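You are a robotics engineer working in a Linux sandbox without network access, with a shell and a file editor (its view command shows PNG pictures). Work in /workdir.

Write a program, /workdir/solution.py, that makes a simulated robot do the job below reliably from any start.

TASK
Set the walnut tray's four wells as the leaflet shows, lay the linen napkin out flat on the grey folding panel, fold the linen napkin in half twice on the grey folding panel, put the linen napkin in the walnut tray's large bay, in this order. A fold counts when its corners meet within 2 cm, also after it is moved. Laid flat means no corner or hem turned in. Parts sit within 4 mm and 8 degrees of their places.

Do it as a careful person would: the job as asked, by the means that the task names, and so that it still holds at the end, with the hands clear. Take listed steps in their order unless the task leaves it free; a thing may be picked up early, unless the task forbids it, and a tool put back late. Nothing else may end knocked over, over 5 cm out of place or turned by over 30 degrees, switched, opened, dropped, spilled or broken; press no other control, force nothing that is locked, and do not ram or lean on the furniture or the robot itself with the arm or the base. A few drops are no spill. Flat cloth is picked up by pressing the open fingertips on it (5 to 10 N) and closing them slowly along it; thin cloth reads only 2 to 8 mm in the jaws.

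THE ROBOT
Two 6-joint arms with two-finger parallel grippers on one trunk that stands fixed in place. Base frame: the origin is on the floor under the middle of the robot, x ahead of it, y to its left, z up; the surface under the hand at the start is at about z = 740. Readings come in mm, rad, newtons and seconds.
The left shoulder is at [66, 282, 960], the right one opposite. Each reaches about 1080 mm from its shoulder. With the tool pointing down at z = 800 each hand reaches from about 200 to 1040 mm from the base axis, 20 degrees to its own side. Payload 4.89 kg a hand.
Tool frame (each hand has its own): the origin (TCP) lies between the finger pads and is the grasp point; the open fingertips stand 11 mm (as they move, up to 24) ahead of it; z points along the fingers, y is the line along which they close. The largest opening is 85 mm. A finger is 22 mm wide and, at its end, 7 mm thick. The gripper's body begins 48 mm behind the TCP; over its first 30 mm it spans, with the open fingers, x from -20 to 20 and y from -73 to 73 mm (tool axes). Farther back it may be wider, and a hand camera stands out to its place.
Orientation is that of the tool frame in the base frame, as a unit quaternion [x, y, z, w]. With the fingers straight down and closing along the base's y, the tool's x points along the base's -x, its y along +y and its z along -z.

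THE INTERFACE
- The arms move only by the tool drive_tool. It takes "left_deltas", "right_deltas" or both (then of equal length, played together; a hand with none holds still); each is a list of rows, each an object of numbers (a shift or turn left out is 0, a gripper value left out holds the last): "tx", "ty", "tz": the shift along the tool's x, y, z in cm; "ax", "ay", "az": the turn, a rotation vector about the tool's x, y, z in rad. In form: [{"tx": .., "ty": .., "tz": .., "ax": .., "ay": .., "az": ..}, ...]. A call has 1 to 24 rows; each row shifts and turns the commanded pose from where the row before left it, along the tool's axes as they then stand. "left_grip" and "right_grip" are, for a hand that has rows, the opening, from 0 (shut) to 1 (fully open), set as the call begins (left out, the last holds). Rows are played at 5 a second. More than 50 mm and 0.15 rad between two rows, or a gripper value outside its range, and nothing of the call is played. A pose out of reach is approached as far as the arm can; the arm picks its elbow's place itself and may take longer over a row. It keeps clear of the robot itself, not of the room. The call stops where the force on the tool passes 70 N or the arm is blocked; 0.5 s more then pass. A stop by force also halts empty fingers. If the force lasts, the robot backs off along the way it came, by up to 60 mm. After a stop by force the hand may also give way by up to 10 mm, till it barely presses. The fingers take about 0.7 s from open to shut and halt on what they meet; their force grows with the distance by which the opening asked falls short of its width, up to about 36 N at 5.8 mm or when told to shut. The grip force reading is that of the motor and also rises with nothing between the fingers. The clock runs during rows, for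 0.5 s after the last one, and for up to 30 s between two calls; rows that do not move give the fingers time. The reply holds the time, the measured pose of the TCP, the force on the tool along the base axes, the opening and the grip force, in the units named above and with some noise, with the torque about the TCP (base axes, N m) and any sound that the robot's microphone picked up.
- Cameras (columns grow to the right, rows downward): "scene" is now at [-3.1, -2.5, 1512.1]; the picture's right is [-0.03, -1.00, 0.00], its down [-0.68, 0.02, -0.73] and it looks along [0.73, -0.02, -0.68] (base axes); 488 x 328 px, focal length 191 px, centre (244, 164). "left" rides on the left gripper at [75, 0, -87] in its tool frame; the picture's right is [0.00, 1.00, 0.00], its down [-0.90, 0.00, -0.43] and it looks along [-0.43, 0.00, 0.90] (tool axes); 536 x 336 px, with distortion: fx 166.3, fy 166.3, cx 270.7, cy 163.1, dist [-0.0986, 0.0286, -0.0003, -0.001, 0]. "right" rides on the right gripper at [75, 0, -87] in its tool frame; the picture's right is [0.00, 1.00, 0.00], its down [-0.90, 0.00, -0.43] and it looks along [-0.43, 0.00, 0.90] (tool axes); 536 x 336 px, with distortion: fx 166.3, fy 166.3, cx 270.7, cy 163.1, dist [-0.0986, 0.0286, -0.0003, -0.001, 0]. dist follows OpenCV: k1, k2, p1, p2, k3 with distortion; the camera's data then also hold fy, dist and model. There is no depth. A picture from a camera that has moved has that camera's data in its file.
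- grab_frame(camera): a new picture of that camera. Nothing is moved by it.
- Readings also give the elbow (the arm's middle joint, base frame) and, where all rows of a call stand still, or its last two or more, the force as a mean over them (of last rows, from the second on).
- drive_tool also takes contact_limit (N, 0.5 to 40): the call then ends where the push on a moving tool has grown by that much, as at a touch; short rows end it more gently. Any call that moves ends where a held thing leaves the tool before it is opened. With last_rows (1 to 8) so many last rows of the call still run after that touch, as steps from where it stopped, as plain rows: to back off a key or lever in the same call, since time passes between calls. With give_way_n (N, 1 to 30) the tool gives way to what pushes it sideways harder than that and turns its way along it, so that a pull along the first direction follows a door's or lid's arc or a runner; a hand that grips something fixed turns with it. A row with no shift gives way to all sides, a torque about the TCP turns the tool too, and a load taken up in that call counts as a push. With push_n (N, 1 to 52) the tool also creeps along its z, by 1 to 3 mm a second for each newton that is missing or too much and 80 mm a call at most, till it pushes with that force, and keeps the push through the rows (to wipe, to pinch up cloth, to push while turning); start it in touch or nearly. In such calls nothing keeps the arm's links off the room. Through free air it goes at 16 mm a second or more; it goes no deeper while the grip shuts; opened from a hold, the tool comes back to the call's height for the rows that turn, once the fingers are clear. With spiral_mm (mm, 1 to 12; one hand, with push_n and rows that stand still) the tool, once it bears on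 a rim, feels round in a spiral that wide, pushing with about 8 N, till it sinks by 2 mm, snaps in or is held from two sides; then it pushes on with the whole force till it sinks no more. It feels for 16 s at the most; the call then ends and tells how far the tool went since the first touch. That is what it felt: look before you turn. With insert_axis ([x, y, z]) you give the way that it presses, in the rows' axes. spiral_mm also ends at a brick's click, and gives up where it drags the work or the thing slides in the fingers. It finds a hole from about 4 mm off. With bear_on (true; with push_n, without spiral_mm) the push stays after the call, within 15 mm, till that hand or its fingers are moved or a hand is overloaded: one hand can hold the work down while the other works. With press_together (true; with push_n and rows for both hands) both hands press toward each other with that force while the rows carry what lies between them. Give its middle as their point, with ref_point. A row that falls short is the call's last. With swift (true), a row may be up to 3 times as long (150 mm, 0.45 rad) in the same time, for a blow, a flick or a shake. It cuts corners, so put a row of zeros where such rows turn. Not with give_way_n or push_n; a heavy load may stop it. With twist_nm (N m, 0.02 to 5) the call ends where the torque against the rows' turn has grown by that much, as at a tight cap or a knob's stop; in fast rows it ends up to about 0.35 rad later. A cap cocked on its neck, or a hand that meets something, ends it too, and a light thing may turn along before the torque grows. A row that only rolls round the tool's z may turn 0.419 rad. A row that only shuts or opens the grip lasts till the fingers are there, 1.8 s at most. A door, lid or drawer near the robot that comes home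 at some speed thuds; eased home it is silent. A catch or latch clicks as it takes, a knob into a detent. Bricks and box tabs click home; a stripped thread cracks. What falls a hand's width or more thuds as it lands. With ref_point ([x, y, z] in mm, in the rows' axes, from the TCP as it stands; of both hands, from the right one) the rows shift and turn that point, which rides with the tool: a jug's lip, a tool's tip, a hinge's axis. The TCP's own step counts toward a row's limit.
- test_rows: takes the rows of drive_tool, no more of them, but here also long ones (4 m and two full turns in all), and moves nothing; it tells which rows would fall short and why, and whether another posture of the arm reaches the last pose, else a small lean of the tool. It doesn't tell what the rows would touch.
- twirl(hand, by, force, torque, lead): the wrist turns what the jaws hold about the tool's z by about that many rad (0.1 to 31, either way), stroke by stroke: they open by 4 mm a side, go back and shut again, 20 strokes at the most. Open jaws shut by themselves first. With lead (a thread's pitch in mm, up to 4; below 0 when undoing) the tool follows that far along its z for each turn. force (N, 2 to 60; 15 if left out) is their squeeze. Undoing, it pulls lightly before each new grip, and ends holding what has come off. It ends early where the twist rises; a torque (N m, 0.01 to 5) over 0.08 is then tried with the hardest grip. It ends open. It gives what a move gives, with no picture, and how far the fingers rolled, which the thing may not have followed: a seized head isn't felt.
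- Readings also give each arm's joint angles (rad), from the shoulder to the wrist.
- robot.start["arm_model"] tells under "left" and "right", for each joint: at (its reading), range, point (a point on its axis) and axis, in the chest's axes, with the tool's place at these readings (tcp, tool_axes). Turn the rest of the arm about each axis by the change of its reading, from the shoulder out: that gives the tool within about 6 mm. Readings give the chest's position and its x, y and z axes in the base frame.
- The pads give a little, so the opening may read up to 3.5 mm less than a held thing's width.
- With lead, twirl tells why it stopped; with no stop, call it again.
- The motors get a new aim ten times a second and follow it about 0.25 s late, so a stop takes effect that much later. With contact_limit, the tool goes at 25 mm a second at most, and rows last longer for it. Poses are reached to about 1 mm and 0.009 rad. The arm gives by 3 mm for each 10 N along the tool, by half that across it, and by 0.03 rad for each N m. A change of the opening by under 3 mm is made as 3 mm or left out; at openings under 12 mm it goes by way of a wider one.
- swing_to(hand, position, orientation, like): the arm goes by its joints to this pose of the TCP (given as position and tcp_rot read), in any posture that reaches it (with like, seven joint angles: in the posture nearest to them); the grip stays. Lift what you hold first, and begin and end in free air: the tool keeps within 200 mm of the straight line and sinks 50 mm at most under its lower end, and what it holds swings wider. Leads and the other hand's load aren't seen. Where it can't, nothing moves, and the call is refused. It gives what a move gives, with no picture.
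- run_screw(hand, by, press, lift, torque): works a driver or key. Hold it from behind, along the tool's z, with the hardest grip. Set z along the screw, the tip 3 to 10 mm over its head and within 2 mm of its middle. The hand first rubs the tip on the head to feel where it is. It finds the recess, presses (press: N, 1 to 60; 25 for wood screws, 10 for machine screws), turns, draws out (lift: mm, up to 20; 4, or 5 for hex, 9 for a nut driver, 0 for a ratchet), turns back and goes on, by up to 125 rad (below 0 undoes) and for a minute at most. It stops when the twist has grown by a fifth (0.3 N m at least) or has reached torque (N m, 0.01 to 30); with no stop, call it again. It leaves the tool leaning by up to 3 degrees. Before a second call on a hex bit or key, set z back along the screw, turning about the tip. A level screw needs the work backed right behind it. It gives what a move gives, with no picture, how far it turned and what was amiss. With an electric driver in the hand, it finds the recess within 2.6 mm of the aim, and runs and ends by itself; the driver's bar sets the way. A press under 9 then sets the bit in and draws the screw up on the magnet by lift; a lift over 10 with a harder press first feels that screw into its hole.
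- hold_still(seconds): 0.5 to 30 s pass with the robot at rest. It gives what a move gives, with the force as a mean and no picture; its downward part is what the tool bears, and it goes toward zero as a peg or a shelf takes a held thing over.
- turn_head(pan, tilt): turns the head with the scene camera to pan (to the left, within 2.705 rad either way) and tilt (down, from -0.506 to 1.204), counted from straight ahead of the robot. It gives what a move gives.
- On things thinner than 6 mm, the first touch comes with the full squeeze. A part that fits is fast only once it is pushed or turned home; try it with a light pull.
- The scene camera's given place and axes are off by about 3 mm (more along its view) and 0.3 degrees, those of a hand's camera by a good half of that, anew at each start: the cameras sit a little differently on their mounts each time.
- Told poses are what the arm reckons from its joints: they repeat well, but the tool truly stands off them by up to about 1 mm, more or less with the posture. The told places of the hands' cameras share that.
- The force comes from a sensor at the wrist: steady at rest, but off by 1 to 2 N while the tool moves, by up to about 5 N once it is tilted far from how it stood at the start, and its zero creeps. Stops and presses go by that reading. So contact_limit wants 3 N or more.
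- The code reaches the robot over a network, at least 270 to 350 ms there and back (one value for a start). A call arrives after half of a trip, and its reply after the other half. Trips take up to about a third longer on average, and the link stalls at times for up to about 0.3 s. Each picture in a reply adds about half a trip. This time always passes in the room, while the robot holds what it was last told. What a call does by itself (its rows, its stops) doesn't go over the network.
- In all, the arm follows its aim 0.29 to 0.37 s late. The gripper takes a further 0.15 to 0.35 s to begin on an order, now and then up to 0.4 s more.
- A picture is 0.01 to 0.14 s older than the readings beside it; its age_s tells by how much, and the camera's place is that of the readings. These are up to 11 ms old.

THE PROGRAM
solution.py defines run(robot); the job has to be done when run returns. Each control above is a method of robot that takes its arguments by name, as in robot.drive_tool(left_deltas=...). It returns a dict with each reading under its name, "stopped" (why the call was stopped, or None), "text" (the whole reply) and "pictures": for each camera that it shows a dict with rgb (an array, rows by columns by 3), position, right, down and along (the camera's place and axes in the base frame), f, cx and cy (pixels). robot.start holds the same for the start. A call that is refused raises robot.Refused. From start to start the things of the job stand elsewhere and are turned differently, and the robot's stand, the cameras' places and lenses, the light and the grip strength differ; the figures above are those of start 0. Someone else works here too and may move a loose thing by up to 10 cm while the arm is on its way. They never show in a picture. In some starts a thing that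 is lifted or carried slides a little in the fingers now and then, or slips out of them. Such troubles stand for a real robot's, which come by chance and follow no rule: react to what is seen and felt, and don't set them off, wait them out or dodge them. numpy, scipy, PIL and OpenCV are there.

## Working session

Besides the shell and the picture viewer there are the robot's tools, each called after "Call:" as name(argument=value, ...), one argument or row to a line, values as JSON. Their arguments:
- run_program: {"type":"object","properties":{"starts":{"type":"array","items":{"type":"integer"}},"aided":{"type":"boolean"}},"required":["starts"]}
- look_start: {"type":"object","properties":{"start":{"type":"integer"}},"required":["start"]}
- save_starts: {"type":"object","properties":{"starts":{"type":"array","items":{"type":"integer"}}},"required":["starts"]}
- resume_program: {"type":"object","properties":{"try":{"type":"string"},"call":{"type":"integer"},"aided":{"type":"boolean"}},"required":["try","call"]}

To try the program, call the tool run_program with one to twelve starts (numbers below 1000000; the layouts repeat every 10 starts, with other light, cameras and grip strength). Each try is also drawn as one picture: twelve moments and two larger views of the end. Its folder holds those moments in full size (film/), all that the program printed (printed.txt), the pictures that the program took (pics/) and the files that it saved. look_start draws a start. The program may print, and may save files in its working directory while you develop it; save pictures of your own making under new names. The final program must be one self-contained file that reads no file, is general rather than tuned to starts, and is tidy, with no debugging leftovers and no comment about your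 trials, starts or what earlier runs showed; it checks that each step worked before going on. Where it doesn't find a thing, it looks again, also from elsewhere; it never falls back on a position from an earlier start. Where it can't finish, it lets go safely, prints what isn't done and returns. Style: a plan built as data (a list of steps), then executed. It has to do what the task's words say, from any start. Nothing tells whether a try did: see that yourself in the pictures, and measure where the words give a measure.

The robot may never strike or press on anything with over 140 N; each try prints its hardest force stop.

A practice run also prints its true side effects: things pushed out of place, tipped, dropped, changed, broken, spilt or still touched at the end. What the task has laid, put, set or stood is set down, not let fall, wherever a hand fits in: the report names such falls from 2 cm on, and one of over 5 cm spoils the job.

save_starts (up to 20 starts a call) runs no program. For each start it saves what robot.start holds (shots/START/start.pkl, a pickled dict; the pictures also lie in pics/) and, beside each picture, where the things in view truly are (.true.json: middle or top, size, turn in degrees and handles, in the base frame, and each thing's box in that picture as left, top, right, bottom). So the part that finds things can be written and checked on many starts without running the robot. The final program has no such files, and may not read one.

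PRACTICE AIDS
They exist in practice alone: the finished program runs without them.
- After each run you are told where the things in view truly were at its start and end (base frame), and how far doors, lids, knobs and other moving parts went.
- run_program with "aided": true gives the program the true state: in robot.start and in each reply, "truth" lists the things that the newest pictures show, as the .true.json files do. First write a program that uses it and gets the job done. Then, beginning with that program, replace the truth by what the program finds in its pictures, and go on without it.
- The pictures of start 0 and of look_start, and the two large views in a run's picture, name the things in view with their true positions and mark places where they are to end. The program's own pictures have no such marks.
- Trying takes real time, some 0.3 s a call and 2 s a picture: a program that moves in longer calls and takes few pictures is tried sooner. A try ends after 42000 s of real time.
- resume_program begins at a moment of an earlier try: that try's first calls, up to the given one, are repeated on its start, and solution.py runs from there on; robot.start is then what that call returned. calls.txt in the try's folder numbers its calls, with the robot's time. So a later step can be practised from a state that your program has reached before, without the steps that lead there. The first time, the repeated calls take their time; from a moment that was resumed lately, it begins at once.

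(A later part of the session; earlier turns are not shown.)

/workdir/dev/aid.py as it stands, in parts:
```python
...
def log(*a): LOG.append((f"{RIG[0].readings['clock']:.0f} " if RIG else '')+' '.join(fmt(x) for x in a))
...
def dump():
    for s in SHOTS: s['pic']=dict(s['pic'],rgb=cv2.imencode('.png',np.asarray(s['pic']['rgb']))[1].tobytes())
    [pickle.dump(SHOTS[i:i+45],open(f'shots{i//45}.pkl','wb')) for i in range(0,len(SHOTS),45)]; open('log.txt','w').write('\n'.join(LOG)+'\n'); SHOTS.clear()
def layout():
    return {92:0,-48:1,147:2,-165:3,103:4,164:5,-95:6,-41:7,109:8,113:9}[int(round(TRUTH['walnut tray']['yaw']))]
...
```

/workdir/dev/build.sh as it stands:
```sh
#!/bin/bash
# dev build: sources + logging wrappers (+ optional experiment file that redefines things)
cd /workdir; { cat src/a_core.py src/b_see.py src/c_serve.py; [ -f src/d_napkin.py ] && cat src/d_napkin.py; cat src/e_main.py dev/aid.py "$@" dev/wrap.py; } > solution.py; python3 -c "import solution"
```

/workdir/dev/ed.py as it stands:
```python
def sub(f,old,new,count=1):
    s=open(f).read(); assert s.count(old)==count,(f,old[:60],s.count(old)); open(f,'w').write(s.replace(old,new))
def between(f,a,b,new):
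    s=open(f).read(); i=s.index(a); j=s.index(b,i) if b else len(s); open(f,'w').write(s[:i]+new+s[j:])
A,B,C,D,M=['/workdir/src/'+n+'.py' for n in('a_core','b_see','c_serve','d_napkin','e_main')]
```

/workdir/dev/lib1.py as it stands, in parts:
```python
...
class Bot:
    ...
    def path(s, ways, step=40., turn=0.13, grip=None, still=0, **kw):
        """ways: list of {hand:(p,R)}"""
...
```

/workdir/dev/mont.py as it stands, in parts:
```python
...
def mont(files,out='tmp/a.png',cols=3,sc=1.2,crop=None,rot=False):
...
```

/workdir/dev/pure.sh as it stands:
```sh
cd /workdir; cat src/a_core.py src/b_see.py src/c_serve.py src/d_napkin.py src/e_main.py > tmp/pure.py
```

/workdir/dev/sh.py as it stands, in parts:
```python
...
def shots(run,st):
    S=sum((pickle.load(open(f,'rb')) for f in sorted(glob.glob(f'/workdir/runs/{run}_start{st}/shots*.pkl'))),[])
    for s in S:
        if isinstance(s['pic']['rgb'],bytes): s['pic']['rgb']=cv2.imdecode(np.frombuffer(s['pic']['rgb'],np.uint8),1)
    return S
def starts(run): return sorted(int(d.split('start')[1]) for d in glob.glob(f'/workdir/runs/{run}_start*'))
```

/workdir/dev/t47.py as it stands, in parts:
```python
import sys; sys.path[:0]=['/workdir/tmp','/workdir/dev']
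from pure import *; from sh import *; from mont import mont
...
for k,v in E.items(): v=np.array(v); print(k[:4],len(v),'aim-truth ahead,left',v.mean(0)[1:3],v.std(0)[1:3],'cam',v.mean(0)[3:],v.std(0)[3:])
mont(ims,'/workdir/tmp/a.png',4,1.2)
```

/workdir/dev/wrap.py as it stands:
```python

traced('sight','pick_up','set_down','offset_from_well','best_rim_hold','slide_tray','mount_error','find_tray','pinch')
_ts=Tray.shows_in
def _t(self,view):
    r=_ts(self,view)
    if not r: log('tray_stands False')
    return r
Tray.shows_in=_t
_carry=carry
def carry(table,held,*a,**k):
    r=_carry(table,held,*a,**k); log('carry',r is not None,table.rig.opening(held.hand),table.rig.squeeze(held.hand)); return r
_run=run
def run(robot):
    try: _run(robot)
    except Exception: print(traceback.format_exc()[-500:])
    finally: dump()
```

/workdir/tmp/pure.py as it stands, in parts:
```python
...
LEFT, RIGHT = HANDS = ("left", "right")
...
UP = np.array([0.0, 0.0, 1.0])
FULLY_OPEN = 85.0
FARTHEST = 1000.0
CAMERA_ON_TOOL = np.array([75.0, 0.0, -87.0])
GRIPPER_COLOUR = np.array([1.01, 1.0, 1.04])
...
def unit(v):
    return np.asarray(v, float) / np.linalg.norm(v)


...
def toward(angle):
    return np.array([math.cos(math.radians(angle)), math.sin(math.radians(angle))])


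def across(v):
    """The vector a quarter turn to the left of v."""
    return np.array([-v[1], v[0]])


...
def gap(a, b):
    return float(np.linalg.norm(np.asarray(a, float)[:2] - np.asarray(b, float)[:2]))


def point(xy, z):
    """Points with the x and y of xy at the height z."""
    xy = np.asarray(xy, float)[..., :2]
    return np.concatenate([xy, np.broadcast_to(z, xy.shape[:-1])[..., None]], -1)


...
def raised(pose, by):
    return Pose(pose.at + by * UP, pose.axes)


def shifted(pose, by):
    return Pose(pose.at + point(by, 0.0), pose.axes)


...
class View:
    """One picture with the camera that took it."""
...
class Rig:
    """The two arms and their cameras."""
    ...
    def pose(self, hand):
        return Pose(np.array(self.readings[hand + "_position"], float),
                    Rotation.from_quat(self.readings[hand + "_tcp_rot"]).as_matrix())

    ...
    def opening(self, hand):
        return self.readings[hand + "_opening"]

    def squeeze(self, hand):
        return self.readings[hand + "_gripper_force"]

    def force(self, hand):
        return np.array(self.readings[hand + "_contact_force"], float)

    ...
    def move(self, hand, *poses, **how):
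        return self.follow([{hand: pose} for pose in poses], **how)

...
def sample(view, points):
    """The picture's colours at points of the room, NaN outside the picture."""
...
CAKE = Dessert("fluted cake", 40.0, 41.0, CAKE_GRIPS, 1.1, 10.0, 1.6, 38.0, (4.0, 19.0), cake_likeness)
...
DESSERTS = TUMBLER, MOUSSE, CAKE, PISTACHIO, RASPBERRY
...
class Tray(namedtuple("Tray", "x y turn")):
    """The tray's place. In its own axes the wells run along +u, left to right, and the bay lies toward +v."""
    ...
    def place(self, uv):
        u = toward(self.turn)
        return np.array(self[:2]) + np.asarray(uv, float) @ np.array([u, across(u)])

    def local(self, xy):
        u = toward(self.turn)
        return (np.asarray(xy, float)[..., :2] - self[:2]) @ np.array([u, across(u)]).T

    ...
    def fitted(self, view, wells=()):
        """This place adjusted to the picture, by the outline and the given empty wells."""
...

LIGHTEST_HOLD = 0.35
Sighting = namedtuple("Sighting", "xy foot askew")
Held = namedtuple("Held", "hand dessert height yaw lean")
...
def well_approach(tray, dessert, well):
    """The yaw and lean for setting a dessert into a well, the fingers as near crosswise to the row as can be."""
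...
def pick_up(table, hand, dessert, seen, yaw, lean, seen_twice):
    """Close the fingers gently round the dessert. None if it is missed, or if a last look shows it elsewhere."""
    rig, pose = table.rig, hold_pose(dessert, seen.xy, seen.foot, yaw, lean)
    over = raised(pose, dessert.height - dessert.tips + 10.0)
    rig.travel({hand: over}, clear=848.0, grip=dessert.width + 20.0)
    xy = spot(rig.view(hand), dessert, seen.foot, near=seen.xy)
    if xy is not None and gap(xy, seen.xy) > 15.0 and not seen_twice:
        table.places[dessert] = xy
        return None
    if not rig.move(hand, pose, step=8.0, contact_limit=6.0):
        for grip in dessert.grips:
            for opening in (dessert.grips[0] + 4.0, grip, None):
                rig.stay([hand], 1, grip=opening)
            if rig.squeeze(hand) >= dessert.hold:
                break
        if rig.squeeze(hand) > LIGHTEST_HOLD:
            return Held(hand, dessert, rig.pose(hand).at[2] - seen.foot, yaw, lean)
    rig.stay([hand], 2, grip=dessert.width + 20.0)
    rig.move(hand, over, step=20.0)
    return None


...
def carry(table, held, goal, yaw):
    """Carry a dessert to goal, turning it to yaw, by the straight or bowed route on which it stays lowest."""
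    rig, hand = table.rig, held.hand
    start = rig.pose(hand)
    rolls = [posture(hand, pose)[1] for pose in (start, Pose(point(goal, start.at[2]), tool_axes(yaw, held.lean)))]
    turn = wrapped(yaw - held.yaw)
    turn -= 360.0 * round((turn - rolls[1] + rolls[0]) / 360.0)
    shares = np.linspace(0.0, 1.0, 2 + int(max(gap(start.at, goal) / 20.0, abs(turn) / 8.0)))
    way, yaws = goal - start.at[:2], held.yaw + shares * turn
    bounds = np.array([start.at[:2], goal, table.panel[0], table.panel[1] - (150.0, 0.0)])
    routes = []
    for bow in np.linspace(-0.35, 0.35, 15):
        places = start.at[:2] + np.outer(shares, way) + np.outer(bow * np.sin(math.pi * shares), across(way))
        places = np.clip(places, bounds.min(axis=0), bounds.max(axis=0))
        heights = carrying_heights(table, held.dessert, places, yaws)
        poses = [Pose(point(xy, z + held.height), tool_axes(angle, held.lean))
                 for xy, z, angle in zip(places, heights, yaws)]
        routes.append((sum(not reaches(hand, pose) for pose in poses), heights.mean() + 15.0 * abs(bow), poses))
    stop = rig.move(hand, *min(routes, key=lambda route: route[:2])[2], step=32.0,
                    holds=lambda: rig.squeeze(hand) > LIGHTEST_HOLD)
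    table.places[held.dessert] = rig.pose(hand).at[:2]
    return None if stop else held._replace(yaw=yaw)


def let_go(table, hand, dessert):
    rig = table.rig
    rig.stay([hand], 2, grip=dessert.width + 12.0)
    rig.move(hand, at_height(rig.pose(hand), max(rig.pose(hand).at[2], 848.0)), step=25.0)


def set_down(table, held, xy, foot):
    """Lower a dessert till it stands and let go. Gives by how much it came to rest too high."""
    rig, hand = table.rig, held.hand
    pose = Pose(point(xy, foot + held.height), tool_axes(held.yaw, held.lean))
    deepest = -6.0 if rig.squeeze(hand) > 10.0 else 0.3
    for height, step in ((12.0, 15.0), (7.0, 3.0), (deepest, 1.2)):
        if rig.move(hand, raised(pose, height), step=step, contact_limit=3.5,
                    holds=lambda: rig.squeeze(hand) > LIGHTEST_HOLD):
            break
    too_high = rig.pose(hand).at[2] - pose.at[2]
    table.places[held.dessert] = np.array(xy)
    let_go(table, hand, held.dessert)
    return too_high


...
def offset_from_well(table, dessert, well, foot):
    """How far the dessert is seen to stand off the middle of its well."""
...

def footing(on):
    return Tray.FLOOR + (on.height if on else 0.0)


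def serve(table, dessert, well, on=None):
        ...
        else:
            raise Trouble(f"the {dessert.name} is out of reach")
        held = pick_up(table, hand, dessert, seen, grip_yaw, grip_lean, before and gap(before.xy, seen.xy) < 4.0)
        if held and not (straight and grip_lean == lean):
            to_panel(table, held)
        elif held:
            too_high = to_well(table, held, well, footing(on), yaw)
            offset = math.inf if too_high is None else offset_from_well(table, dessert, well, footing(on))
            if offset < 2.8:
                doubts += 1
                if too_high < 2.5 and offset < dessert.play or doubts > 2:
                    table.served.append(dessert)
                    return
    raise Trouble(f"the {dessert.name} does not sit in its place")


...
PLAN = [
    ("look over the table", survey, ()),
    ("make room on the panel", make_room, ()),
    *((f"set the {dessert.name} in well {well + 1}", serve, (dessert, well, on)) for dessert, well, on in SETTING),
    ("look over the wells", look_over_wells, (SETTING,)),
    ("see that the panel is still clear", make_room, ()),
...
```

```bash
cd /workdir && cp -r src tmp/src_039 && cat > tmp/e.py <<'EOF'
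import sys; sys.path.insert(0,'/workdir/dev')
from ed import *
sub(C,'''    return None if stop else held._replace(yaw=yaw)
''','''    return None if stop or not rig.bears(hand) else held._replace(yaw=yaw)
''')
sub(C,'''    stop = rig.move(hand, *min(routes, key=lambda route: route[:2])[2], step=32.0,
                    holds=lambda: rig.squeeze(hand) > LIGHTEST_HOLD)
''','''    stop = rig.move(hand, *min(routes, key=lambda route: route[:2])[2], step=32.0, holds=lambda: rig.grips(hand))
''')
sub(C,'rig.bears(hand)','rig.grips(hand)')
sub(C,'''        if rig.move(hand, raised(pose, height), step=step, contact_limit=3.5,
                    holds=lambda: rig.squeeze(hand) > LIGHTEST_HOLD):
''','''        if rig.move(hand, raised(pose, height), step=step, contact_limit=3.5, holds=lambda: rig.grips(hand)):
''')
sub(C,'''        if rig.squeeze(hand) > LIGHTEST_HOLD:
''','''        if rig.grips(hand):
''')
sub(C,'''LIGHTEST_HOLD = 0.35
''','')
sub(A,'''FULLY_OPEN = 85.0
''','''FULLY_OPEN = 85.0
LIGHTEST_HOLD = 0.35
''')
sub(A,'''    def force(self, hand):
''','''    def grips(self, hand):
        return self.squeeze(hand) > LIGHTEST_HOLD

    def force(self, hand):
''')
sub(C,'''def footing(on):
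''','''def ease_in(table, dessert, well):
    """Lead a tall dessert the way it leans, which takes its foot off the edge of its well."""
    xy, (yaw, lean) = table.tray.place(Tray.WELLS[well]), well_approach(table.tray, dessert, well)
    shift = 3.0 * unit(table.places[dessert] - xy)
    if pick_up(table, RIGHT, dessert, Sighting(xy, Tray.FLOOR + 2.0, True), yaw, lean, True):
        table.rig.move(RIGHT, shifted(table.rig.pose(RIGHT), shift), step=1.0)
        let_go(table, RIGHT, dessert)


def footing(on):
''')
sub(C,'''            if offset < 2.8:
''','''            if dessert is CAKE and dessert.play < offset < 6.0:
                ease_in(table, dessert, well)
                offset = offset_from_well(table, dessert, well, footing(on))
            if offset < 2.8:
''')
EOF
python3 tmp/e.py; grep -n LIGHTEST src/*.py
cat > dev/w2.py <<'EOF'

import random
_stay=Rig.stay; STEPS=[]
def _s(self,hands,rows,grip=None,**how):
    r=_stay(self,hands,rows,grip,**how)
    if rows==1 and (grip is None or grip<41): STEPS.append((f'{grip:.1f}>' if grip else '')+f'{self.opening(hands[0]):.1f}/{self.squeeze(hands[0]):.1f}'+('' if grip else ' |'))
    return r
Rig.stay=_s
_pu=pick_up
def pick_up(table,hand,dessert,*a):
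    STEPS.clear(); r=_pu(table,hand,dessert._replace(grips=tuple(np.arange(39.2,35.9,-0.5)),hold=2.5),*a); log('steps',*STEPS)
    return r and r._replace(dessert=dessert)
def _state(tag,table):
    t=TRUTH['walnut tray']; T=Tray(*t['centre'][:2],t['yaw']); x=TRUTH['fluted cake']
    log('STATE',tag,T.local(x['centre'])-Tray.WELLS[2],'z',x['centre'][2],'tilt',x['tilt'],'seen',table.tray.local(table.places[CAKE])-Tray.WELLS[2])
def trial(table):
    rig=table.rig; rnd=random.Random(layout()); log(str(TRUTH['fluted cake']))
    for k in range(7):
        xy=table.tray.place(Tray.WELLS[2]); yaw,lean=well_approach(table.tray,CAKE,2)
        if TRUTH['fluted cake']['tilt']>2:
            if TRUTH['fluted cake']['tilt']>20: return
        else:
            held=pick_up(table,RIGHT,CAKE,Sighting(table.places[CAKE],Tray.FLOOR,False),yaw,lean,True)
            if not held: continue
            off=rnd.uniform(2.0,4.0)*toward(yaw+rnd.choice([0,180,180,rnd.uniform(0,360)])); log('off',table.tray.local(xy+off)-Tray.WELLS[2])
            c=carry(table,held,xy+70*across(toward(table.tray.turn)),yaw); c=c and carry(table,c,xy+off,yaw+(rnd.uniform(-14,14) if lean==0 else 0))
            if not c: let_go(table,RIGHT,CAKE); return
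            set_down(table,c,xy+off,Tray.FLOOR)
        o=offset_from_well(table,CAKE,2,Tray.FLOOR); _state('set',table)
        if CAKE.play<o<6:
            ease_in(table,CAKE,2); offset_from_well(table,CAKE,2,Tray.FLOOR); _state('eased',table)
PLAN[:]=[PLAN[0],PLAN[4],('trial',trial,())]
EOF
bash dev/build.sh dev/w2.py
```

```text
src/a_core.py:19:LIGHTEST_HOLD = 0.35
src/a_core.py:186:        return self.squeeze(hand) > LIGHTEST_HOLD
```

```bash
cd /workdir && cat > tmp/e.py <<'EOF'
import sys; sys.path.insert(0,'/workdir/dev')
from ed import *
sub(C,'None if stop or not rig.grips(hand) else','None if stop else')
EOF
python3 tmp/e.py; bash dev/build.sh dev/w2.py
```

```text
(no output)
```

Call:
run_program(
  starts=[681,682,683,685,686,687],
  aided=true,
)

```text
start 681: the program ran to its end; ended at 429 s after 283 calls; force stops 0; side effects: none; picture: runs/040_start681/film.png
truly, at the start (base frame, mm): walnut tray middle [846.0, -443.0, 748.0], turned -48.0 degrees; espresso tumbler middle [787.0, 299.0, 768.0], turned -165.0 degrees; mousse glass middle [602.0, 34.0, 769.0], turned 90.0 degrees; fluted cake middle [635.0, 100.0, 765.0], turned -130.0 degrees; pistachio macaron middle [720.0, 43.0, 756.0], turned -65.0 degrees; raspberry macaron middle [702.0, 174.0, 756.0], turned -157.0 degrees; linen napkin middle [991.0, 209.0, 748.0], its own corners [[961.0, 67.0, 741.0], [845.0, 124.0, 742.0], [969.0, 378.0, 741.0], [1105.0, 307.0, 741.0]], 48% lying open; grey folding panel top [830.0, -200.0, 740.0], turned 0.0 degrees; walnut tray's large bay top [874.0, -417.0, 747.0], turned -48.0 degrees; slate platter middle [718.0, 116.0, 742.0], turned -94.0 degrees
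truly, at the end (base frame, mm): walnut tray middle [846.0, -443.0, 748.0], turned -48.0 degrees; espresso tumbler middle [787.0, 299.0, 768.0], turned -165.0 degrees; mousse glass middle [602.0, 34.0, 769.0], turned 90.0 degrees; fluted cake middle [779.0, -543.0, 770.0], turned -95.0 degrees; pistachio macaron middle [720.0, 43.0, 756.0], turned -65.0 degrees; raspberry macaron middle [702.0, 174.0, 756.0], turned -157.0 degrees; linen napkin middle [991.0, 209.0, 748.0], its own corners [[961.0, 67.0, 741.0], [845.0, 124.0, 742.0], [969.0, 378.0, 741.0], [1105.0, 307.0, 741.0]], 48% lying open; grey folding panel top [830.0, -200.0, 740.0], turned 0.0 degrees; walnut tray's large bay top [874.0, -417.0, 747.0], turned -48.0 degrees; slate platter middle [718.0, 116.0, 742.0], turned -94.0 degrees
All steps are done.

start 682: the program ran to its end; ended at 147 s after 94 calls; force stops 0; side effects: none; picture: runs/040_start682/film.png
truly, at the start (base frame, mm): walnut tray middle [864.0, -445.0, 748.0], turned 147.0 degrees; espresso tumbler middle [759.0, 170.0, 773.0], turned -72.0 degrees; mousse glass middle [687.0, 55.0, 771.0], turned -111.0 degrees; fluted cake middle [657.0, 146.0, 765.0], turned 28.0 degrees; pistachio macaron middle [782.0, 32.0, 756.0], turned -172.0 degrees; raspberry macaron middle [762.0, 287.0, 751.0], turned -29.0 degrees; linen napkin middle [960.0, 204.0, 749.0], its own corners [[986.0, 64.0, 741.0], [855.0, 73.0, 743.0], [875.0, 351.0, 741.0], [1062.0, 333.0, 741.0]], 47% lying open; grey folding panel top [830.0, -200.0, 740.0], turned 0.0 degrees; walnut tray's large bay top [844.0, -476.0, 747.0], turned 147.0 degrees; slate platter middle [717.0, 128.0, 742.0], turned -89.0 degrees
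truly, at the end (base frame, mm): walnut tray middle [864.0, -444.0, 748.0], turned 147.0 degrees; espresso tumbler middle [759.0, 170.0, 773.0], turned -72.0 degrees; mousse glass middle [687.0, 55.0, 771.0], turned -111.0 degrees; fluted cake middle [902.0, -328.0, 770.0], turned 14.0 degrees; pistachio macaron middle [782.0, 32.0, 756.0], turned -172.0 degrees; raspberry macaron middle [762.0, 287.0, 751.0], turned -29.0 degrees; linen napkin middle [960.0, 204.0, 749.0], its own corners [[986.0, 64.0, 741.0], [855.0, 73.0, 743.0], [875.0, 351.0, 741.0], [1062.0, 333.0, 741.0]], 47% lying open; grey folding panel top [830.0, -200.0, 740.0], turned 0.0 degrees; walnut tray's large bay top [844.0, -476.0, 747.0], turned 147.0 degrees; slate platter middle [717.0, 128.0, 742.0], turned -89.0 degrees
All steps are done.

start 683: the program ran to its end; ended at 218 s after 135 calls; force stops 0; side effects: none; picture: runs/040_start683/film.png
truly, at the start (base frame, mm): walnut tray middle [772.0, -373.0, 748.0], turned -165.0 degrees; espresso tumbler middle [630.0, 159.0, 773.0], turned -65.0 degrees; mousse glass middle [868.0, 385.0, 766.0], turned -80.0 degrees; fluted cake middle [795.0, 299.0, 765.0], turned -19.0 degrees; pistachio macaron middle [800.0, 197.0, 756.0], turned 2.0 degrees; raspberry macaron middle [770.0, 423.0, 751.0], turned -126.0 degrees; linen napkin middle [999.0, 253.0, 750.0], its own corners [[973.0, 112.0, 741.0], [855.0, 163.0, 742.0], [1002.0, 404.0, 778.0], [1095.0, 357.0, 741.0]], 44% lying open; grey folding panel top [830.0, -100.0, 740.0], turned 0.0 degrees; walnut tray's large bay top [782.0, -410.0, 747.0], turned -165.0 degrees; slate platter middle [715.0, 230.0, 742.0], turned -90.0 degrees
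truly, at the end (base frame, mm): walnut tray middle [772.0, -373.0, 748.0], turned -165.0 degrees; espresso tumbler middle [630.0, 159.0, 773.0], turned -65.0 degrees; mousse glass middle [868.0, 385.0, 766.0], turned -80.0 degrees; fluted cake middle [710.0, -269.0, 767.0], turned -19.0 degrees; pistachio macaron middle [800.0, 197.0, 756.0], turned 2.0 degrees; raspberry macaron middle [770.0, 423.0, 751.0], turned -126.0 degrees; linen napkin middle [999.0, 253.0, 750.0], its own corners [[973.0, 112.0, 741.0], [855.0, 163.0, 742.0], [1002.0, 404.0, 778.0], [1095.0, 357.0, 741.0]], 44% lying open; grey folding panel top [830.0, -100.0, 740.0], turned 0.0 degrees; walnut tray's large bay top [782.0, -410.0, 747.0], turned -165.0 degrees; slate platter middle [715.0, 230.0, 742.0], turned -90.0 degrees
All steps are done.

start 685: the program ran to its end; ended at 309 s after 188 calls; force stops 0; side effects: none; picture: runs/040_start685/film.png
truly, at the start (base frame, mm): walnut tray middle [811.0, -616.0, 748.0], turned 164.0 degrees; espresso tumbler middle [720.0, 334.0, 768.0], turned 173.0 degrees; mousse glass middle [609.0, -87.0, 766.0], turned 150.0 degrees; fluted cake middle [707.0, 234.0, 764.0], turned -36.0 degrees; pistachio macaron middle [858.0, 271.0, 751.0], turned -173.0 degrees; raspberry macaron middle [648.0, 72.0, 756.0], turned 34.0 degrees; linen napkin middle [978.0, 216.0, 748.0], its own corners [[1019.0, 77.0, 741.0], [892.0, 69.0, 742.0], [875.0, 354.0, 741.0], [1034.0, 354.0, 741.0]], 49% lying open; grey folding panel top [830.0, -200.0, 740.0], turned 0.0 degrees; walnut tray's large bay top [800.0, -653.0, 747.0], turned 164.0 degrees; slate platter middle [717.0, 121.0, 742.0], turned -89.0 degrees
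truly, at the end (base frame, mm): walnut tray middle [811.0, -616.0, 748.0], turned 164.0 degrees; espresso tumbler middle [720.0, 334.0, 768.0], turned 173.0 degrees; mousse glass middle [609.0, -87.0, 766.0], turned 150.0 degrees; fluted cake middle [814.0, -494.0, 770.0], turned -31.0 degrees; pistachio macaron middle [858.0, 271.0, 751.0], turned -173.0 degrees; raspberry macaron middle [648.0, 72.0, 756.0], turned 34.0 degrees; linen napkin middle [978.0, 216.0, 748.0], its own corners [[1019.0, 77.0, 741.0], [892.0, 69.0, 742.0], [875.0, 354.0, 741.0], [1034.0, 354.0, 741.0]], 49% lying open; grey folding panel top [830.0, -200.0, 740.0], turned 0.0 degrees; walnut tray's large bay top [800.0, -653.0, 747.0], turned 164.0 degrees; slate platter middle [717.0, 121.0, 742.0], turned -89.0 degrees
All steps are done.

start 686: the program ran to its end; ended at 358 s after 234 calls; force stops 0; side effects: none; picture: runs/040_start686/film.png
truly, at the start (base frame, mm): walnut tray middle [848.0, -434.0, 748.0], turned -95.0 degrees; espresso tumbler middle [689.0, 170.0, 773.0], turned -63.0 degrees; mousse glass middle [649.0, 73.0, 771.0], turned -56.0 degrees; fluted cake middle [645.0, 261.0, 760.0], turned 33.0 degrees; pistachio macaron middle [768.0, 23.0, 756.0], turned 18.0 degrees; raspberry macaron middle [715.0, 279.0, 751.0], turned 82.0 degrees; linen napkin middle [1011.0, 180.0, 751.0], its own corners [[1025.0, 38.0, 741.0], [896.0, 54.0, 742.0], [937.0, 335.0, 741.0], [1088.0, 306.0, 742.0]], 47% lying open; grey folding panel top [830.0, -200.0, 740.0], turned 0.0 degrees; walnut tray's large bay top [886.0, -438.0, 747.0], turned -95.0 degrees; slate platter middle [723.0, 110.0, 742.0], turned -89.0 degrees
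truly, at the end (base frame, mm): walnut tray middle [850.0, -434.0, 748.0], turned -95.0 degrees; espresso tumbler middle [689.0, 170.0, 773.0], turned -63.0 degrees; mousse glass middle [649.0, 73.0, 771.0], turned -56.0 degrees; fluted cake middle [790.0, -461.0, 772.0], turned 109.0 degrees; pistachio macaron middle [768.0, 23.0, 756.0], turned 18.0 degrees; raspberry macaron middle [715.0, 279.0, 751.0], turned 82.0 degrees; linen napkin middle [1011.0, 180.0, 751.0], its own corners [[1025.0, 38.0, 741.0], [896.0, 54.0, 742.0], [937.0, 335.0, 741.0], [1088.0, 306.0, 742.0]], 47% lying open; grey folding panel top [830.0, -200.0, 740.0], turned 0.0 degrees; walnut tray's large bay top [888.0, -438.0, 747.0], turned -95.0 degrees; slate platter middle [723.0, 110.0, 742.0], turned -89.0 degrees
All steps are done.

start 687: the program ran to its end; ended at 98 s after 65 calls; force stops 0; side effects: none; picture: runs/040_start687/film.png
truly, at the start (base frame, mm): walnut tray middle [810.0, -435.0, 748.0], turned -41.0 degrees; espresso tumbler middle [857.0, 275.0, 768.0], turned -41.0 degrees; mousse glass middle [633.0, 32.0, 769.0], turned 148.0 degrees; fluted cake middle [757.0, 32.0, 765.0], turned 88.0 degrees; pistachio macaron middle [604.0, 108.0, 754.0], turned -10.0 degrees; raspberry macaron middle [753.0, 128.0, 756.0], turned 7.0 degrees; linen napkin middle [999.0, 136.0, 748.0], its own corners [[973.0, 1.0, 741.0], [862.0, 36.0, 742.0], [950.0, 297.0, 741.0], [1085.0, 242.0, 741.0]], 48% lying open; grey folding panel top [830.0, -200.0, 740.0], turned 0.0 degrees; walnut tray's large bay top [835.0, -406.0, 747.0], turned -41.0 degrees; slate platter middle [716.0, 140.0, 742.0], turned -94.0 degrees
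truly, at the end (base frame, mm): walnut tray middle [810.0, -435.0, 748.0], turned -41.0 degrees; espresso tumbler middle [857.0, 275.0, 768.0], turned -41.0 degrees; mousse glass middle [633.0, 32.0, 769.0], turned 148.0 degrees; fluted cake middle [760.0, -547.0, 771.0], turned 105.0 degrees; pistachio macaron middle [604.0, 108.0, 754.0], turned -10.0 degrees; raspberry macaron middle [753.0, 128.0, 756.0], turned 7.0 degrees; linen napkin middle [999.0, 136.0, 748.0], its own corners [[973.0, 1.0, 741.0], [862.0, 36.0, 742.0], [950.0, 297.0, 741.0], [1085.0, 242.0, 741.0]], 48% lying open; grey folding panel top [830.0, -200.0, 740.0], turned 0.0 degrees; walnut tray's large bay top [835.0, -406.0, 747.0], turned -41.0 degrees; slate platter middle [716.0, 140.0, 742.0], turned -94.0 degrees
All steps are done.
```

```bash
cd /workdir && for s in 681 682 683 685 686 687; do echo "## $s"; sed -n '/sight/,$p' runs/040_start$s/log.txt | grep -vE 'pic#|pick_up|sight|offset_from|name' | sed 's/stopped in row//; s/; the commanded.*//' | cut -c1-170; done; grep name runs/040_start681/log.txt
```

```text
## 681
46    STOP  1 (right hand): the held thing left the tool
48    STOP  1 (right hand): the held thing left the tool
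64 steps 39.2>39.7/0.6 39.7/1.0 | 38.7>38.7/1.1 38.7/0.8 | 38.2>48.3/0.0 48.3/0.9 | 37.7>38.1/2.0 38.1/1.5 | 37.2>37.8/1.4 37.8/2.0 | 36.7>37.1/2.2 37.1/2.1 | 36.2>36.8/2
73 carry True 36.8 1.8
75 carry True 36.8 2.5
84 set_down -> -0.1
103    STOP  1 (right hand): the held thing left the tool
108    STOP  1 (right hand): the held thing left the tool
122 steps 39.2>39.7/0.5 39.7/0.4 | 38.7>38.7/0.4 38.7/0.9 | 38.2>38.4/0.3 38.4/0.7 | 37.7>38.4/0.0 38.4/0.6 | 37.2>38.1/1.5 38.1/1.1 | 36.7>37.1/0.8 37.1/0.8 | 36.2>36.8/
157    STOP  1 (right hand): the held thing left the tool
166    STOP  1 (right hand): the held thing left the tool
166 steps 39.2>39.7/0.2 39.7/0.4 | 38.7>38.7/0.2 38.7/0.8 | 38.2>36.8/1.7 36.8/2.3 | 37.7>38.1/1.3 38.1/1.5 | 37.2>37.8/0.8 37.8/0.3 | 36.7>36.8/1.4 36.8/1.5 | 36.2>31.4/
173 carry True 36.8 0.9
181 set_down -> 1.3
217    STOP  1 (right hand): the held thing left the tool
221 steps 39.2>38.7/0.1 38.7/0.0 | 38.7>38.7/0.1 38.7/0.2 | 38.2>38.1/0.5 38.1/0.5 | 37.7>38.4/0.4 38.4/0.4 | 37.2>37.8/1.7 37.8/0.8 | 36.7>36.8/1.7 36.8/0.6 | 36.2>32.6/
258 steps 39.2>39.0/0.1 39.0/0.2 | 38.7>38.4/0.5 38.4/0.6 | 38.2>38.4/0.1 38.4/0.1 | 37.7>37.8/0.9 37.8/1.1 | 37.2>37.8/0.9 37.8/0.8 | 36.7>36.8/0.7 37.1/1.1 | 36.2>36.5/
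263 carry True 36.5 1.3
266 carry True 36.5 1.7
274 set_down -> 1.0
310    STOP  1 (right hand): the held thing left the tool
311 steps 39.2>39.0/0.0 39.0/0.0 | 38.7>39.0/0.1 39.0/0.1 | 38.2>38.4/0.2 38.4/0.2 | 37.7>38.4/0.0 38.4/0.0 | 37.2>37.8/0.9 37.8/0.6 | 36.7>36.8/1.0 36.8/0.8 | 36.2>37.1/
311 off (2.3 0.0)
313 carry True 36.5 1.3
315 carry True 36.5 0.8
323 set_down -> 0.8
325 STATE set (0.6 0.3) z 767.0 tilt 0 seen (1.6 0.6)
358    STOP  1 (right hand): the held thing left the tool
359 steps 39.2>39.0/0.1 39.0/0.1 | 38.7>38.4/0.1 38.4/0.0 | 38.2>38.4/0.2 38.4/0.0 | 37.7>38.4/0.1 38.4/0.1 | 37.2>37.8/0.4 37.8/0.8 | 36.7>36.8/0.7 36.8/1.0 | 36.2>36.8/
366 STATE eased (1.2 1.0) z 767.0 tilt 0 seen (2.3 1.4)
401 steps 39.2>39.0/0.1 39.0/0.2 | 38.7>38.4/0.0 38.4/0.5 | 38.2>38.4/0.0 38.4/0.1 | 37.7>37.8/0.8 37.8/0.9 | 37.2>38.1/1.0 38.1/0.7 | 36.7>37.1/0.6 37.1/0.5 | 36.2>36.5/
401 off (-2.8 0.9)
403 carry True 36.5 0.8
405 carry True 36.5 1.0
414 set_down -> 1.4
416 STATE set (-3.0 0.8) z 770.0 tilt 9 seen (0.1 -0.2)
418 STATE set (-3.0 0.8) z 770.0 tilt 9 seen (0.2 -0.1)
419 STATE set (-3.0 0.8) z 770.0 tilt 9 seen (0.3 -0.3)
421 STATE set (-3.0 0.8) z 770.0 tilt 9 seen (0.2 -0.1)
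423 STATE set (-3.0 0.8) z 770.0 tilt 9 seen (-0.1 -0.3)
425 STATE set (-3.0 0.8) z 770.0 tilt 9 seen (0.2 -0.3)
## 682
58 steps 39.2>39.8/1.6 39.8/1.5 | 38.7>38.6/0.8 38.6/0.9 | 38.2>37.4/2.0 37.4/2.2 | 37.7>37.8/1.6 37.8/1.9 | 37.2>37.4/2.2 37.4/2.4 | 36.7>37.1/2.8 37.1/2.5 |
66 carry True 37.1 3.1
68 carry True 37.1 2.1
77 set_down -> 0.0
97    STOP  1 (right hand): the held thing left the tool
115 steps 39.2>39.4/1.5 39.4/1.6 | 38.7>38.6/1.4 38.6/1.4 | 38.2>38.6/0.0 39.4/0.4 | 37.7>38.2/0.7 38.2/0.7 | 37.2>37.4/1.7 37.4/1.1 | 36.7>37.1/1.8 37.1/2.0 | 36.2>36.7/
115 off (-3.9 0.0)
117 carry True 36.7 2.0
119 carry True 36.7 2.1
124    STOP  6 (right hand): the held thing left the tool
128 set_down -> 1.1
130 STATE set (-1.2 -0.5) z 770.0 tilt 7 seen (1.0 -0.3)
132 STATE set (-1.2 -0.5) z 770.0 tilt 7 seen (0.8 -0.1)
134 STATE set (-1.2 -0.5) z 770.0 tilt 7 seen (0.9 -0.2)
136 STATE set (-1.2 -0.5) z 770.0 tilt 7 seen (1.1 -0.1)
138 STATE set (-1.2 -0.5) z 770.0 tilt 7 seen (1.1 -0.2)
140 STATE set (-1.2 -0.5) z 770.0 tilt 7 seen (1.1 -0.2)
142 STATE set (-1.2 -0.5) z 770.0 tilt 7 seen (1.1 -0.1)
## 683
54    STOP  1 (left hand): the held thing left the tool
59 steps 39.2>39.5/0.5 39.5/0.5 | 38.7>39.1/1.4 39.1/0.8 | 38.2>38.8/1.9 38.8/1.5 | 37.7>38.4/1.2 38.4/0.9 | 37.2>38.0/1.6 38.0/1.6 | 36.7>40.1/5.8 37.6/1.9 | 36.2>37.2/3
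69 carry True 36.9 2.2
77 set_down -> 0.3
116    STOP  1 (right hand): the held thing left the tool
122 steps 39.2>39.5/1.2 39.5/1.5 | 38.7>39.1/1.1 39.1/0.4 | 38.2>38.8/1.1 38.8/1.3 | 37.7>38.4/1.2 38.4/1.1 | 37.2>38.0/1.6 38.0/1.2 | 36.7>38.4/3.9 37.6/1.9 | 36.2>36.9/
124 carry True 36.5 2.8
127 carry True 36.5 2.6
136 set_down -> 0.6
174    STOP  1 (right hand): the held thing left the tool
177 steps 39.2>39.5/0.7 39.5/0.5 | 38.7>39.1/0.7 39.1/0.7 | 38.2>38.8/1.0 38.8/0.4 | 37.7>38.0/1.7 38.0/1.4 | 37.2>38.0/1.3 37.6/2.0 | 36.7>37.6/1.3 37.6/1.8 | 36.2>37.2/
195    STOP  1 (right hand): the held thing left the tool
210    STOP  1 (right hand): the held thing left the tool
210 steps 39.2>40.1/0.9 40.1/0.4 | 38.7>39.5/0.3 39.5/1.5 | 38.2>38.8/0.6 38.8/0.9 | 37.7>38.4/1.7 38.4/1.1 | 37.2>38.0/1.4 38.0/1.3 | 36.7>33.2/12.8 37.6/5.1 |
210 off (2.5 -0.0)
212    STOP  3 (right hand): the held thing left the tool
212 carry False 36.9 0.2
## 685
56    STOP  1 (left hand): the held thing left the tool
60 steps 39.2>40.0/1.6 40.0/0.8 | 38.7>39.5/1.3 39.3/1.9 | 38.2>39.3/1.7 39.3/1.8 | 37.7>38.7/1.8 38.7/1.7 | 37.2>38.0/1.8 38.5/1.7 | 36.7>34.8/20.9 37.7/1.4 | 36.2>36.9/
64 carry True 36.9 0.9
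73 set_down -> 0.2
107    STOP  1 (right hand): the held thing left the tool
121 steps 39.2>39.5/0.7 39.5/1.1 | 38.7>38.7/1.1 38.7/1.1 | 38.2>38.5/1.1 38.5/0.9 | 37.7>38.5/0.0 38.5/1.0 | 37.2>38.0/1.4 38.0/1.1 | 36.7>37.2/1.3 37.7/1.5 | 36.2>37.2/
126 carry True 37.2 2.3
129 carry True 37.2 2.3
138 set_down -> 0.6
160    STOP  1 (right hand): the held thing left the tool
179 steps 39.2>39.3/0.5 39.3/0.9 | 38.7>39.5/0.2 39.5/0.9 | 38.2>38.0/0.0 38.5/1.2 | 37.7>38.0/0.6 38.0/1.0 | 37.2>36.9/2.6 36.9/1.6 | 36.7>37.2/2.3 37.2/1.2 | 36.2>36.9/
179 off (-3.2 -0.0)
181 carry True 36.9 1.4
183 carry True 36.9 1.4
192 set_down -> 1.6
194 STATE set (0.2 -0.0) z 770.0 tilt 7 seen (2.1 -0.1)
232 steps 39.2>39.5/0.2 39.5/0.7 | 38.7>38.7/1.0 38.7/1.0 | 38.2>38.5/1.5 38.5/1.0 | 37.7>37.7/1.9 37.7/2.1 | 37.2>38.0/1.3 38.0/1.9 | 36.7>37.7/1.4 37.7/1.7 | 36.2>37.2/
240 STATE eased (0.2 -0.0) z 767.0 tilt 0 seen (-0.3 -0.2)
255    STOP  1 (right hand): the held thing left the tool
280 steps 39.2>39.3/0.1 39.3/0.9 | 38.7>38.7/0.6 38.7/1.1 | 38.2>38.5/0.9 38.5/1.6 | 37.7>37.7/1.7 37.7/1.8 | 37.2>38.0/1.4 38.0/1.8 | 36.7>37.7/1.9 37.7/1.4 | 36.2>37.2/
280 off (-3.6 -0.0)
282 carry True 37.2 1.7
284 carry True 37.2 2.5
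293 set_down -> 1.7
294 STATE set (-1.8 -0.6) z 770.0 tilt 8 seen (1.0 0.3)
296 STATE set (-1.8 -0.6) z 770.0 tilt 8 seen (1.3 0.3)
298 STATE set (-1.8 -0.6) z 770.0 tilt 8 seen (1.3 0.2)
300 STATE set (-1.8 -0.6) z 770.0 tilt 8 seen (0.9 0.3)
302 STATE set (-1.8 -0.6) z 770.0 tilt 8 seen (0.9 0.4)
304 STATE set (-1.8 -0.6) z 770.0 tilt 8 seen (0.9 0.4)
## 686
55    STOP  1 (left hand): the held thing left the tool
55 steps 39.2>39.6/0.2 39.6/1.1 | 38.7>39.2/1.1 39.2/1.2 | 38.2>38.5/1.0 38.5/1.0 | 37.7>38.1/1.4 38.1/1.1 | 37.2>37.7/1.8 37.7/2.2 | 36.7>37.4/2.2 37.4/1.6 | 36.2>34.8/2
59    STOP  6 (left hand): the held thing left the tool
65 carry True 36.3 2.6
73 set_down -> 0.4
112    STOP  1 (right hand): the held thing left the tool
112 steps 39.2>39.6/1.0 39.6/1.8 | 38.7>39.2/1.1 39.2/1.2 | 38.2>38.9/1.2 38.9/1.3 | 37.7>38.5/2.1 38.5/1.9 | 37.2>38.1/2.4 38.1/1.4 | 36.7>35.9/13.9 39.2/3.2 |
117 carry True 36.6 2.9
120 carry True 36.6 2.2
128 set_down -> 0.5
159    STOP  1 (right hand): the held thing left the tool
160    STOP  1 (right hand): the held thing left the tool
164    STOP  1 (right hand): the held thing left the tool
165    STOP  1 (right hand): the held thing left the tool
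165 steps 39.2>39.6/0.9 39.6/0.8 | 38.7>39.2/1.2 39.2/0.5 | 38.2>38.5/1.6 38.5/1.2 | 37.7>38.1/1.4 38.1/1.8 | 37.2>38.1/1.7 38.1/1.8 | 36.7>41.4/1.2 39.2/1.3 | 36.2>37.7/
165 off (-1.6 3.2)
167 carry True 37.4 2.4
169 carry True 37.4 2.4
178 set_down -> 1.9
179 STATE set (-1.1 -0.2) z 770.0 tilt 8 seen (2.2 -0.4)
210    STOP  1 (right hand): the held thing left the tool
215 steps 39.2>39.2/0.4 39.2/0.6 | 38.7>38.1/2.2 38.1/2.3 | 38.2>38.9/1.8 38.9/1.4 | 37.7>38.5/1.2 38.5/1.6 | 37.2>38.1/1.8 38.1/2.4 | 36.7>46.2/0.0 37.4/2.2 | 36.2>37.4/
221 STATE eased (0.9 -0.0) z 767.0 tilt 0 seen (1.0 0.2)
251    STOP  1 (right hand): the held thing left the tool
252    STOP  1 (right hand): the held thing left the tool
256    STOP  1 (right hand): the held thing left the tool
258    STOP  1 (right hand): the held thing left the tool
258 steps 39.2>39.6/0.7 39.6/0.5 | 38.7>39.2/0.9 39.2/0.6 | 38.2>38.5/1.2 38.5/1.3 | 37.7>38.1/1.8 38.1/0.8 | 37.2>38.1/1.8 38.1/1.7 | 36.7>43.3/1.6 44.8/1.3 | 36.2>39.2/
258 off (-1.3 -1.6)
260 carry True 36.6 3.4
262 carry True 36.6 2.7
270 set_down -> -0.1
271 STATE set (-1.9 -2.3) z 767.0 tilt 0 seen (-1.3 -1.2)
304    STOP  1 (right hand): the held thing left the tool
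304 steps 39.2>39.6/0.8 39.6/1.3 | 38.7>39.2/0.9 39.2/0.8 | 38.2>38.5/1.4 38.5/0.8 | 37.7>38.1/1.8 38.1/1.6 | 37.2>37.7/2.2 37.7/1.8 | 36.7>37.7/1.9 37.7/1.7 | 36.2>34.8/
311 STATE eased (-1.9 -2.3) z 767.0 tilt 0 seen (-1.0 -1.6)
324    STOP  1 (right hand): the held thing left the tool
330    STOP  1 (right hand): the held thing left the tool
343    STOP  1 (right hand): the held thing left the tool
347    STOP  1 (right hand): the held thing left the tool
348    STOP  1 (right hand): the held thing left the tool
348 steps 39.2>39.2/0.8 39.2/1.1 | 38.7>38.9/0.1 39.2/0.2 | 38.2>38.9/0.6 38.9/0.5 | 37.7>37.4/1.8 37.4/2.3 | 37.2>38.1/1.4 38.1/1.8 | 36.7>35.1/21.0 40.7/0.1 | 36.2>45.9
348 off (-3.5 -0.0)
350    STOP  5 (right hand): the held thing left the tool
350 carry False 36.6 0.3
## 687
58    STOP  1 (right hand): the held thing left the tool
62    STOP  1 (right hand): the held thing left the tool
62 steps 39.2>39.5/0.7 39.5/0.9 | 38.7>39.1/1.1 39.1/1.1 | 38.2>38.8/2.0 38.8/1.3 | 37.7>38.4/1.7 38.4/2.1 | 37.2>38.0/1.8 38.0/1.4 | 36.7>38.0/2.3 37.6/1.4 | 36.2>37.6/1
69 carry True 37.2 1.6
72 carry True 37.2 2.0
80 set_down -> 2.0
84 STATE set (3.2 0.2) z 771.0 tilt 11 seen (-0.9 -0.4)
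86 STATE set (3.2 0.2) z 771.0 tilt 11 seen (-0.8 -0.3)
87 STATE set (3.2 0.2) z 771.0 tilt 11 seen (-0.8 -0.4)
89 STATE set (3.2 0.2) z 771.0 tilt 11 seen (-0.5 -0.6)
91 STATE set (3.2 0.2) z 771.0 tilt 11 seen (-0.8 -0.4)
93 STATE set (3.2 0.2) z 771.0 tilt 11 seen (-0.8 -0.4)
94 STATE set (3.2 0.2) z 771.0 tilt 11 seen (-1.0 -0.4)
276 {'name': 'fluted cake', 'centre': [780.0, -544.0, 767.0], 'size': [42.0, 42.0, 41.0], 'yaw': -90.0, 'tilt': 0, 'foot_top_z': [747.0, 788.0]}
```

```bash
cd /workdir
cat > dev/t48.py <<'EOF'
"""collect top views of the cake in its well"""
import sys; sys.path[:0]=['/workdir/tmp','/workdir/dev']
from pure import *; from sh import *; from mont import mont
D=[]
for run in sys.argv[1:]:
  for st in starts(run):
    last=None
    for s in shots(run,st):
        if s['tag']!='offset_from_well' or 'fluted cake' not in s['truth']: continue
        t=s['truth']['fluted cake']; v=View(s['pic'],s['pose'][1]@s['err'])
        if gap(v.origin,t['centre'])>25: continue
        tr=s['truth']['walnut tray']; T0=Tray(*tr['centre'][:2],tr['yaw']); key=(tuple(t['centre']),t['tilt'])
        if gap(T0.place(Tray.WELLS[2]),t['centre'])>8: continue
        T=T0.fitted(v,[w for w in range(4) if all(gap(T0.place(Tray.WELLS[w]),s['truth'][d.name]['centre'])>30 for d in DESSERTS if d.name in s['truth'])])
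        D.append(dict(run=run,st=st,v=v,T=T,t=t,first=key!=last,ahead=-s['pose'][1][:2,0])); last=key
pickle.dump(D,open('/workdir/tmp/t48.pkl','wb')); print(len(D),sum(d['first'] for d in D),sum(d['first'] and d['t']['tilt']>2 for d in D))
ims=[]; F=[d for d in D if d['first']]
for d in [d for d in F if d['t']['tilt']>2]+[d for d in F if d['t']['tilt']<=2][::3][:12]:
    g=np.stack(np.meshgrid(np.arange(-32,32,.25),np.arange(32,-32,-.25)),-1); T=d['T']
    im=np.nan_to_num(sample(d['v'],point(T.place(g+Tray.WELLS[2]),751.))); im=np.ascontiguousarray((im*150/np.median(im[...,0])*.8).clip(0,255).astype(np.uint8)[...,::-1])
    cv2.putText(im,f"{d['st']} tilt {d['t']['tilt']}",(2,16),0,.6,(0,255,0),1); ims.append(im)
mont(ims,'/workdir/tmp/a.png',6,1.0)
EOF
bash dev/pure.sh; python3 dev/t48.py 036 037 039 040
```

```text
117 58 11
```

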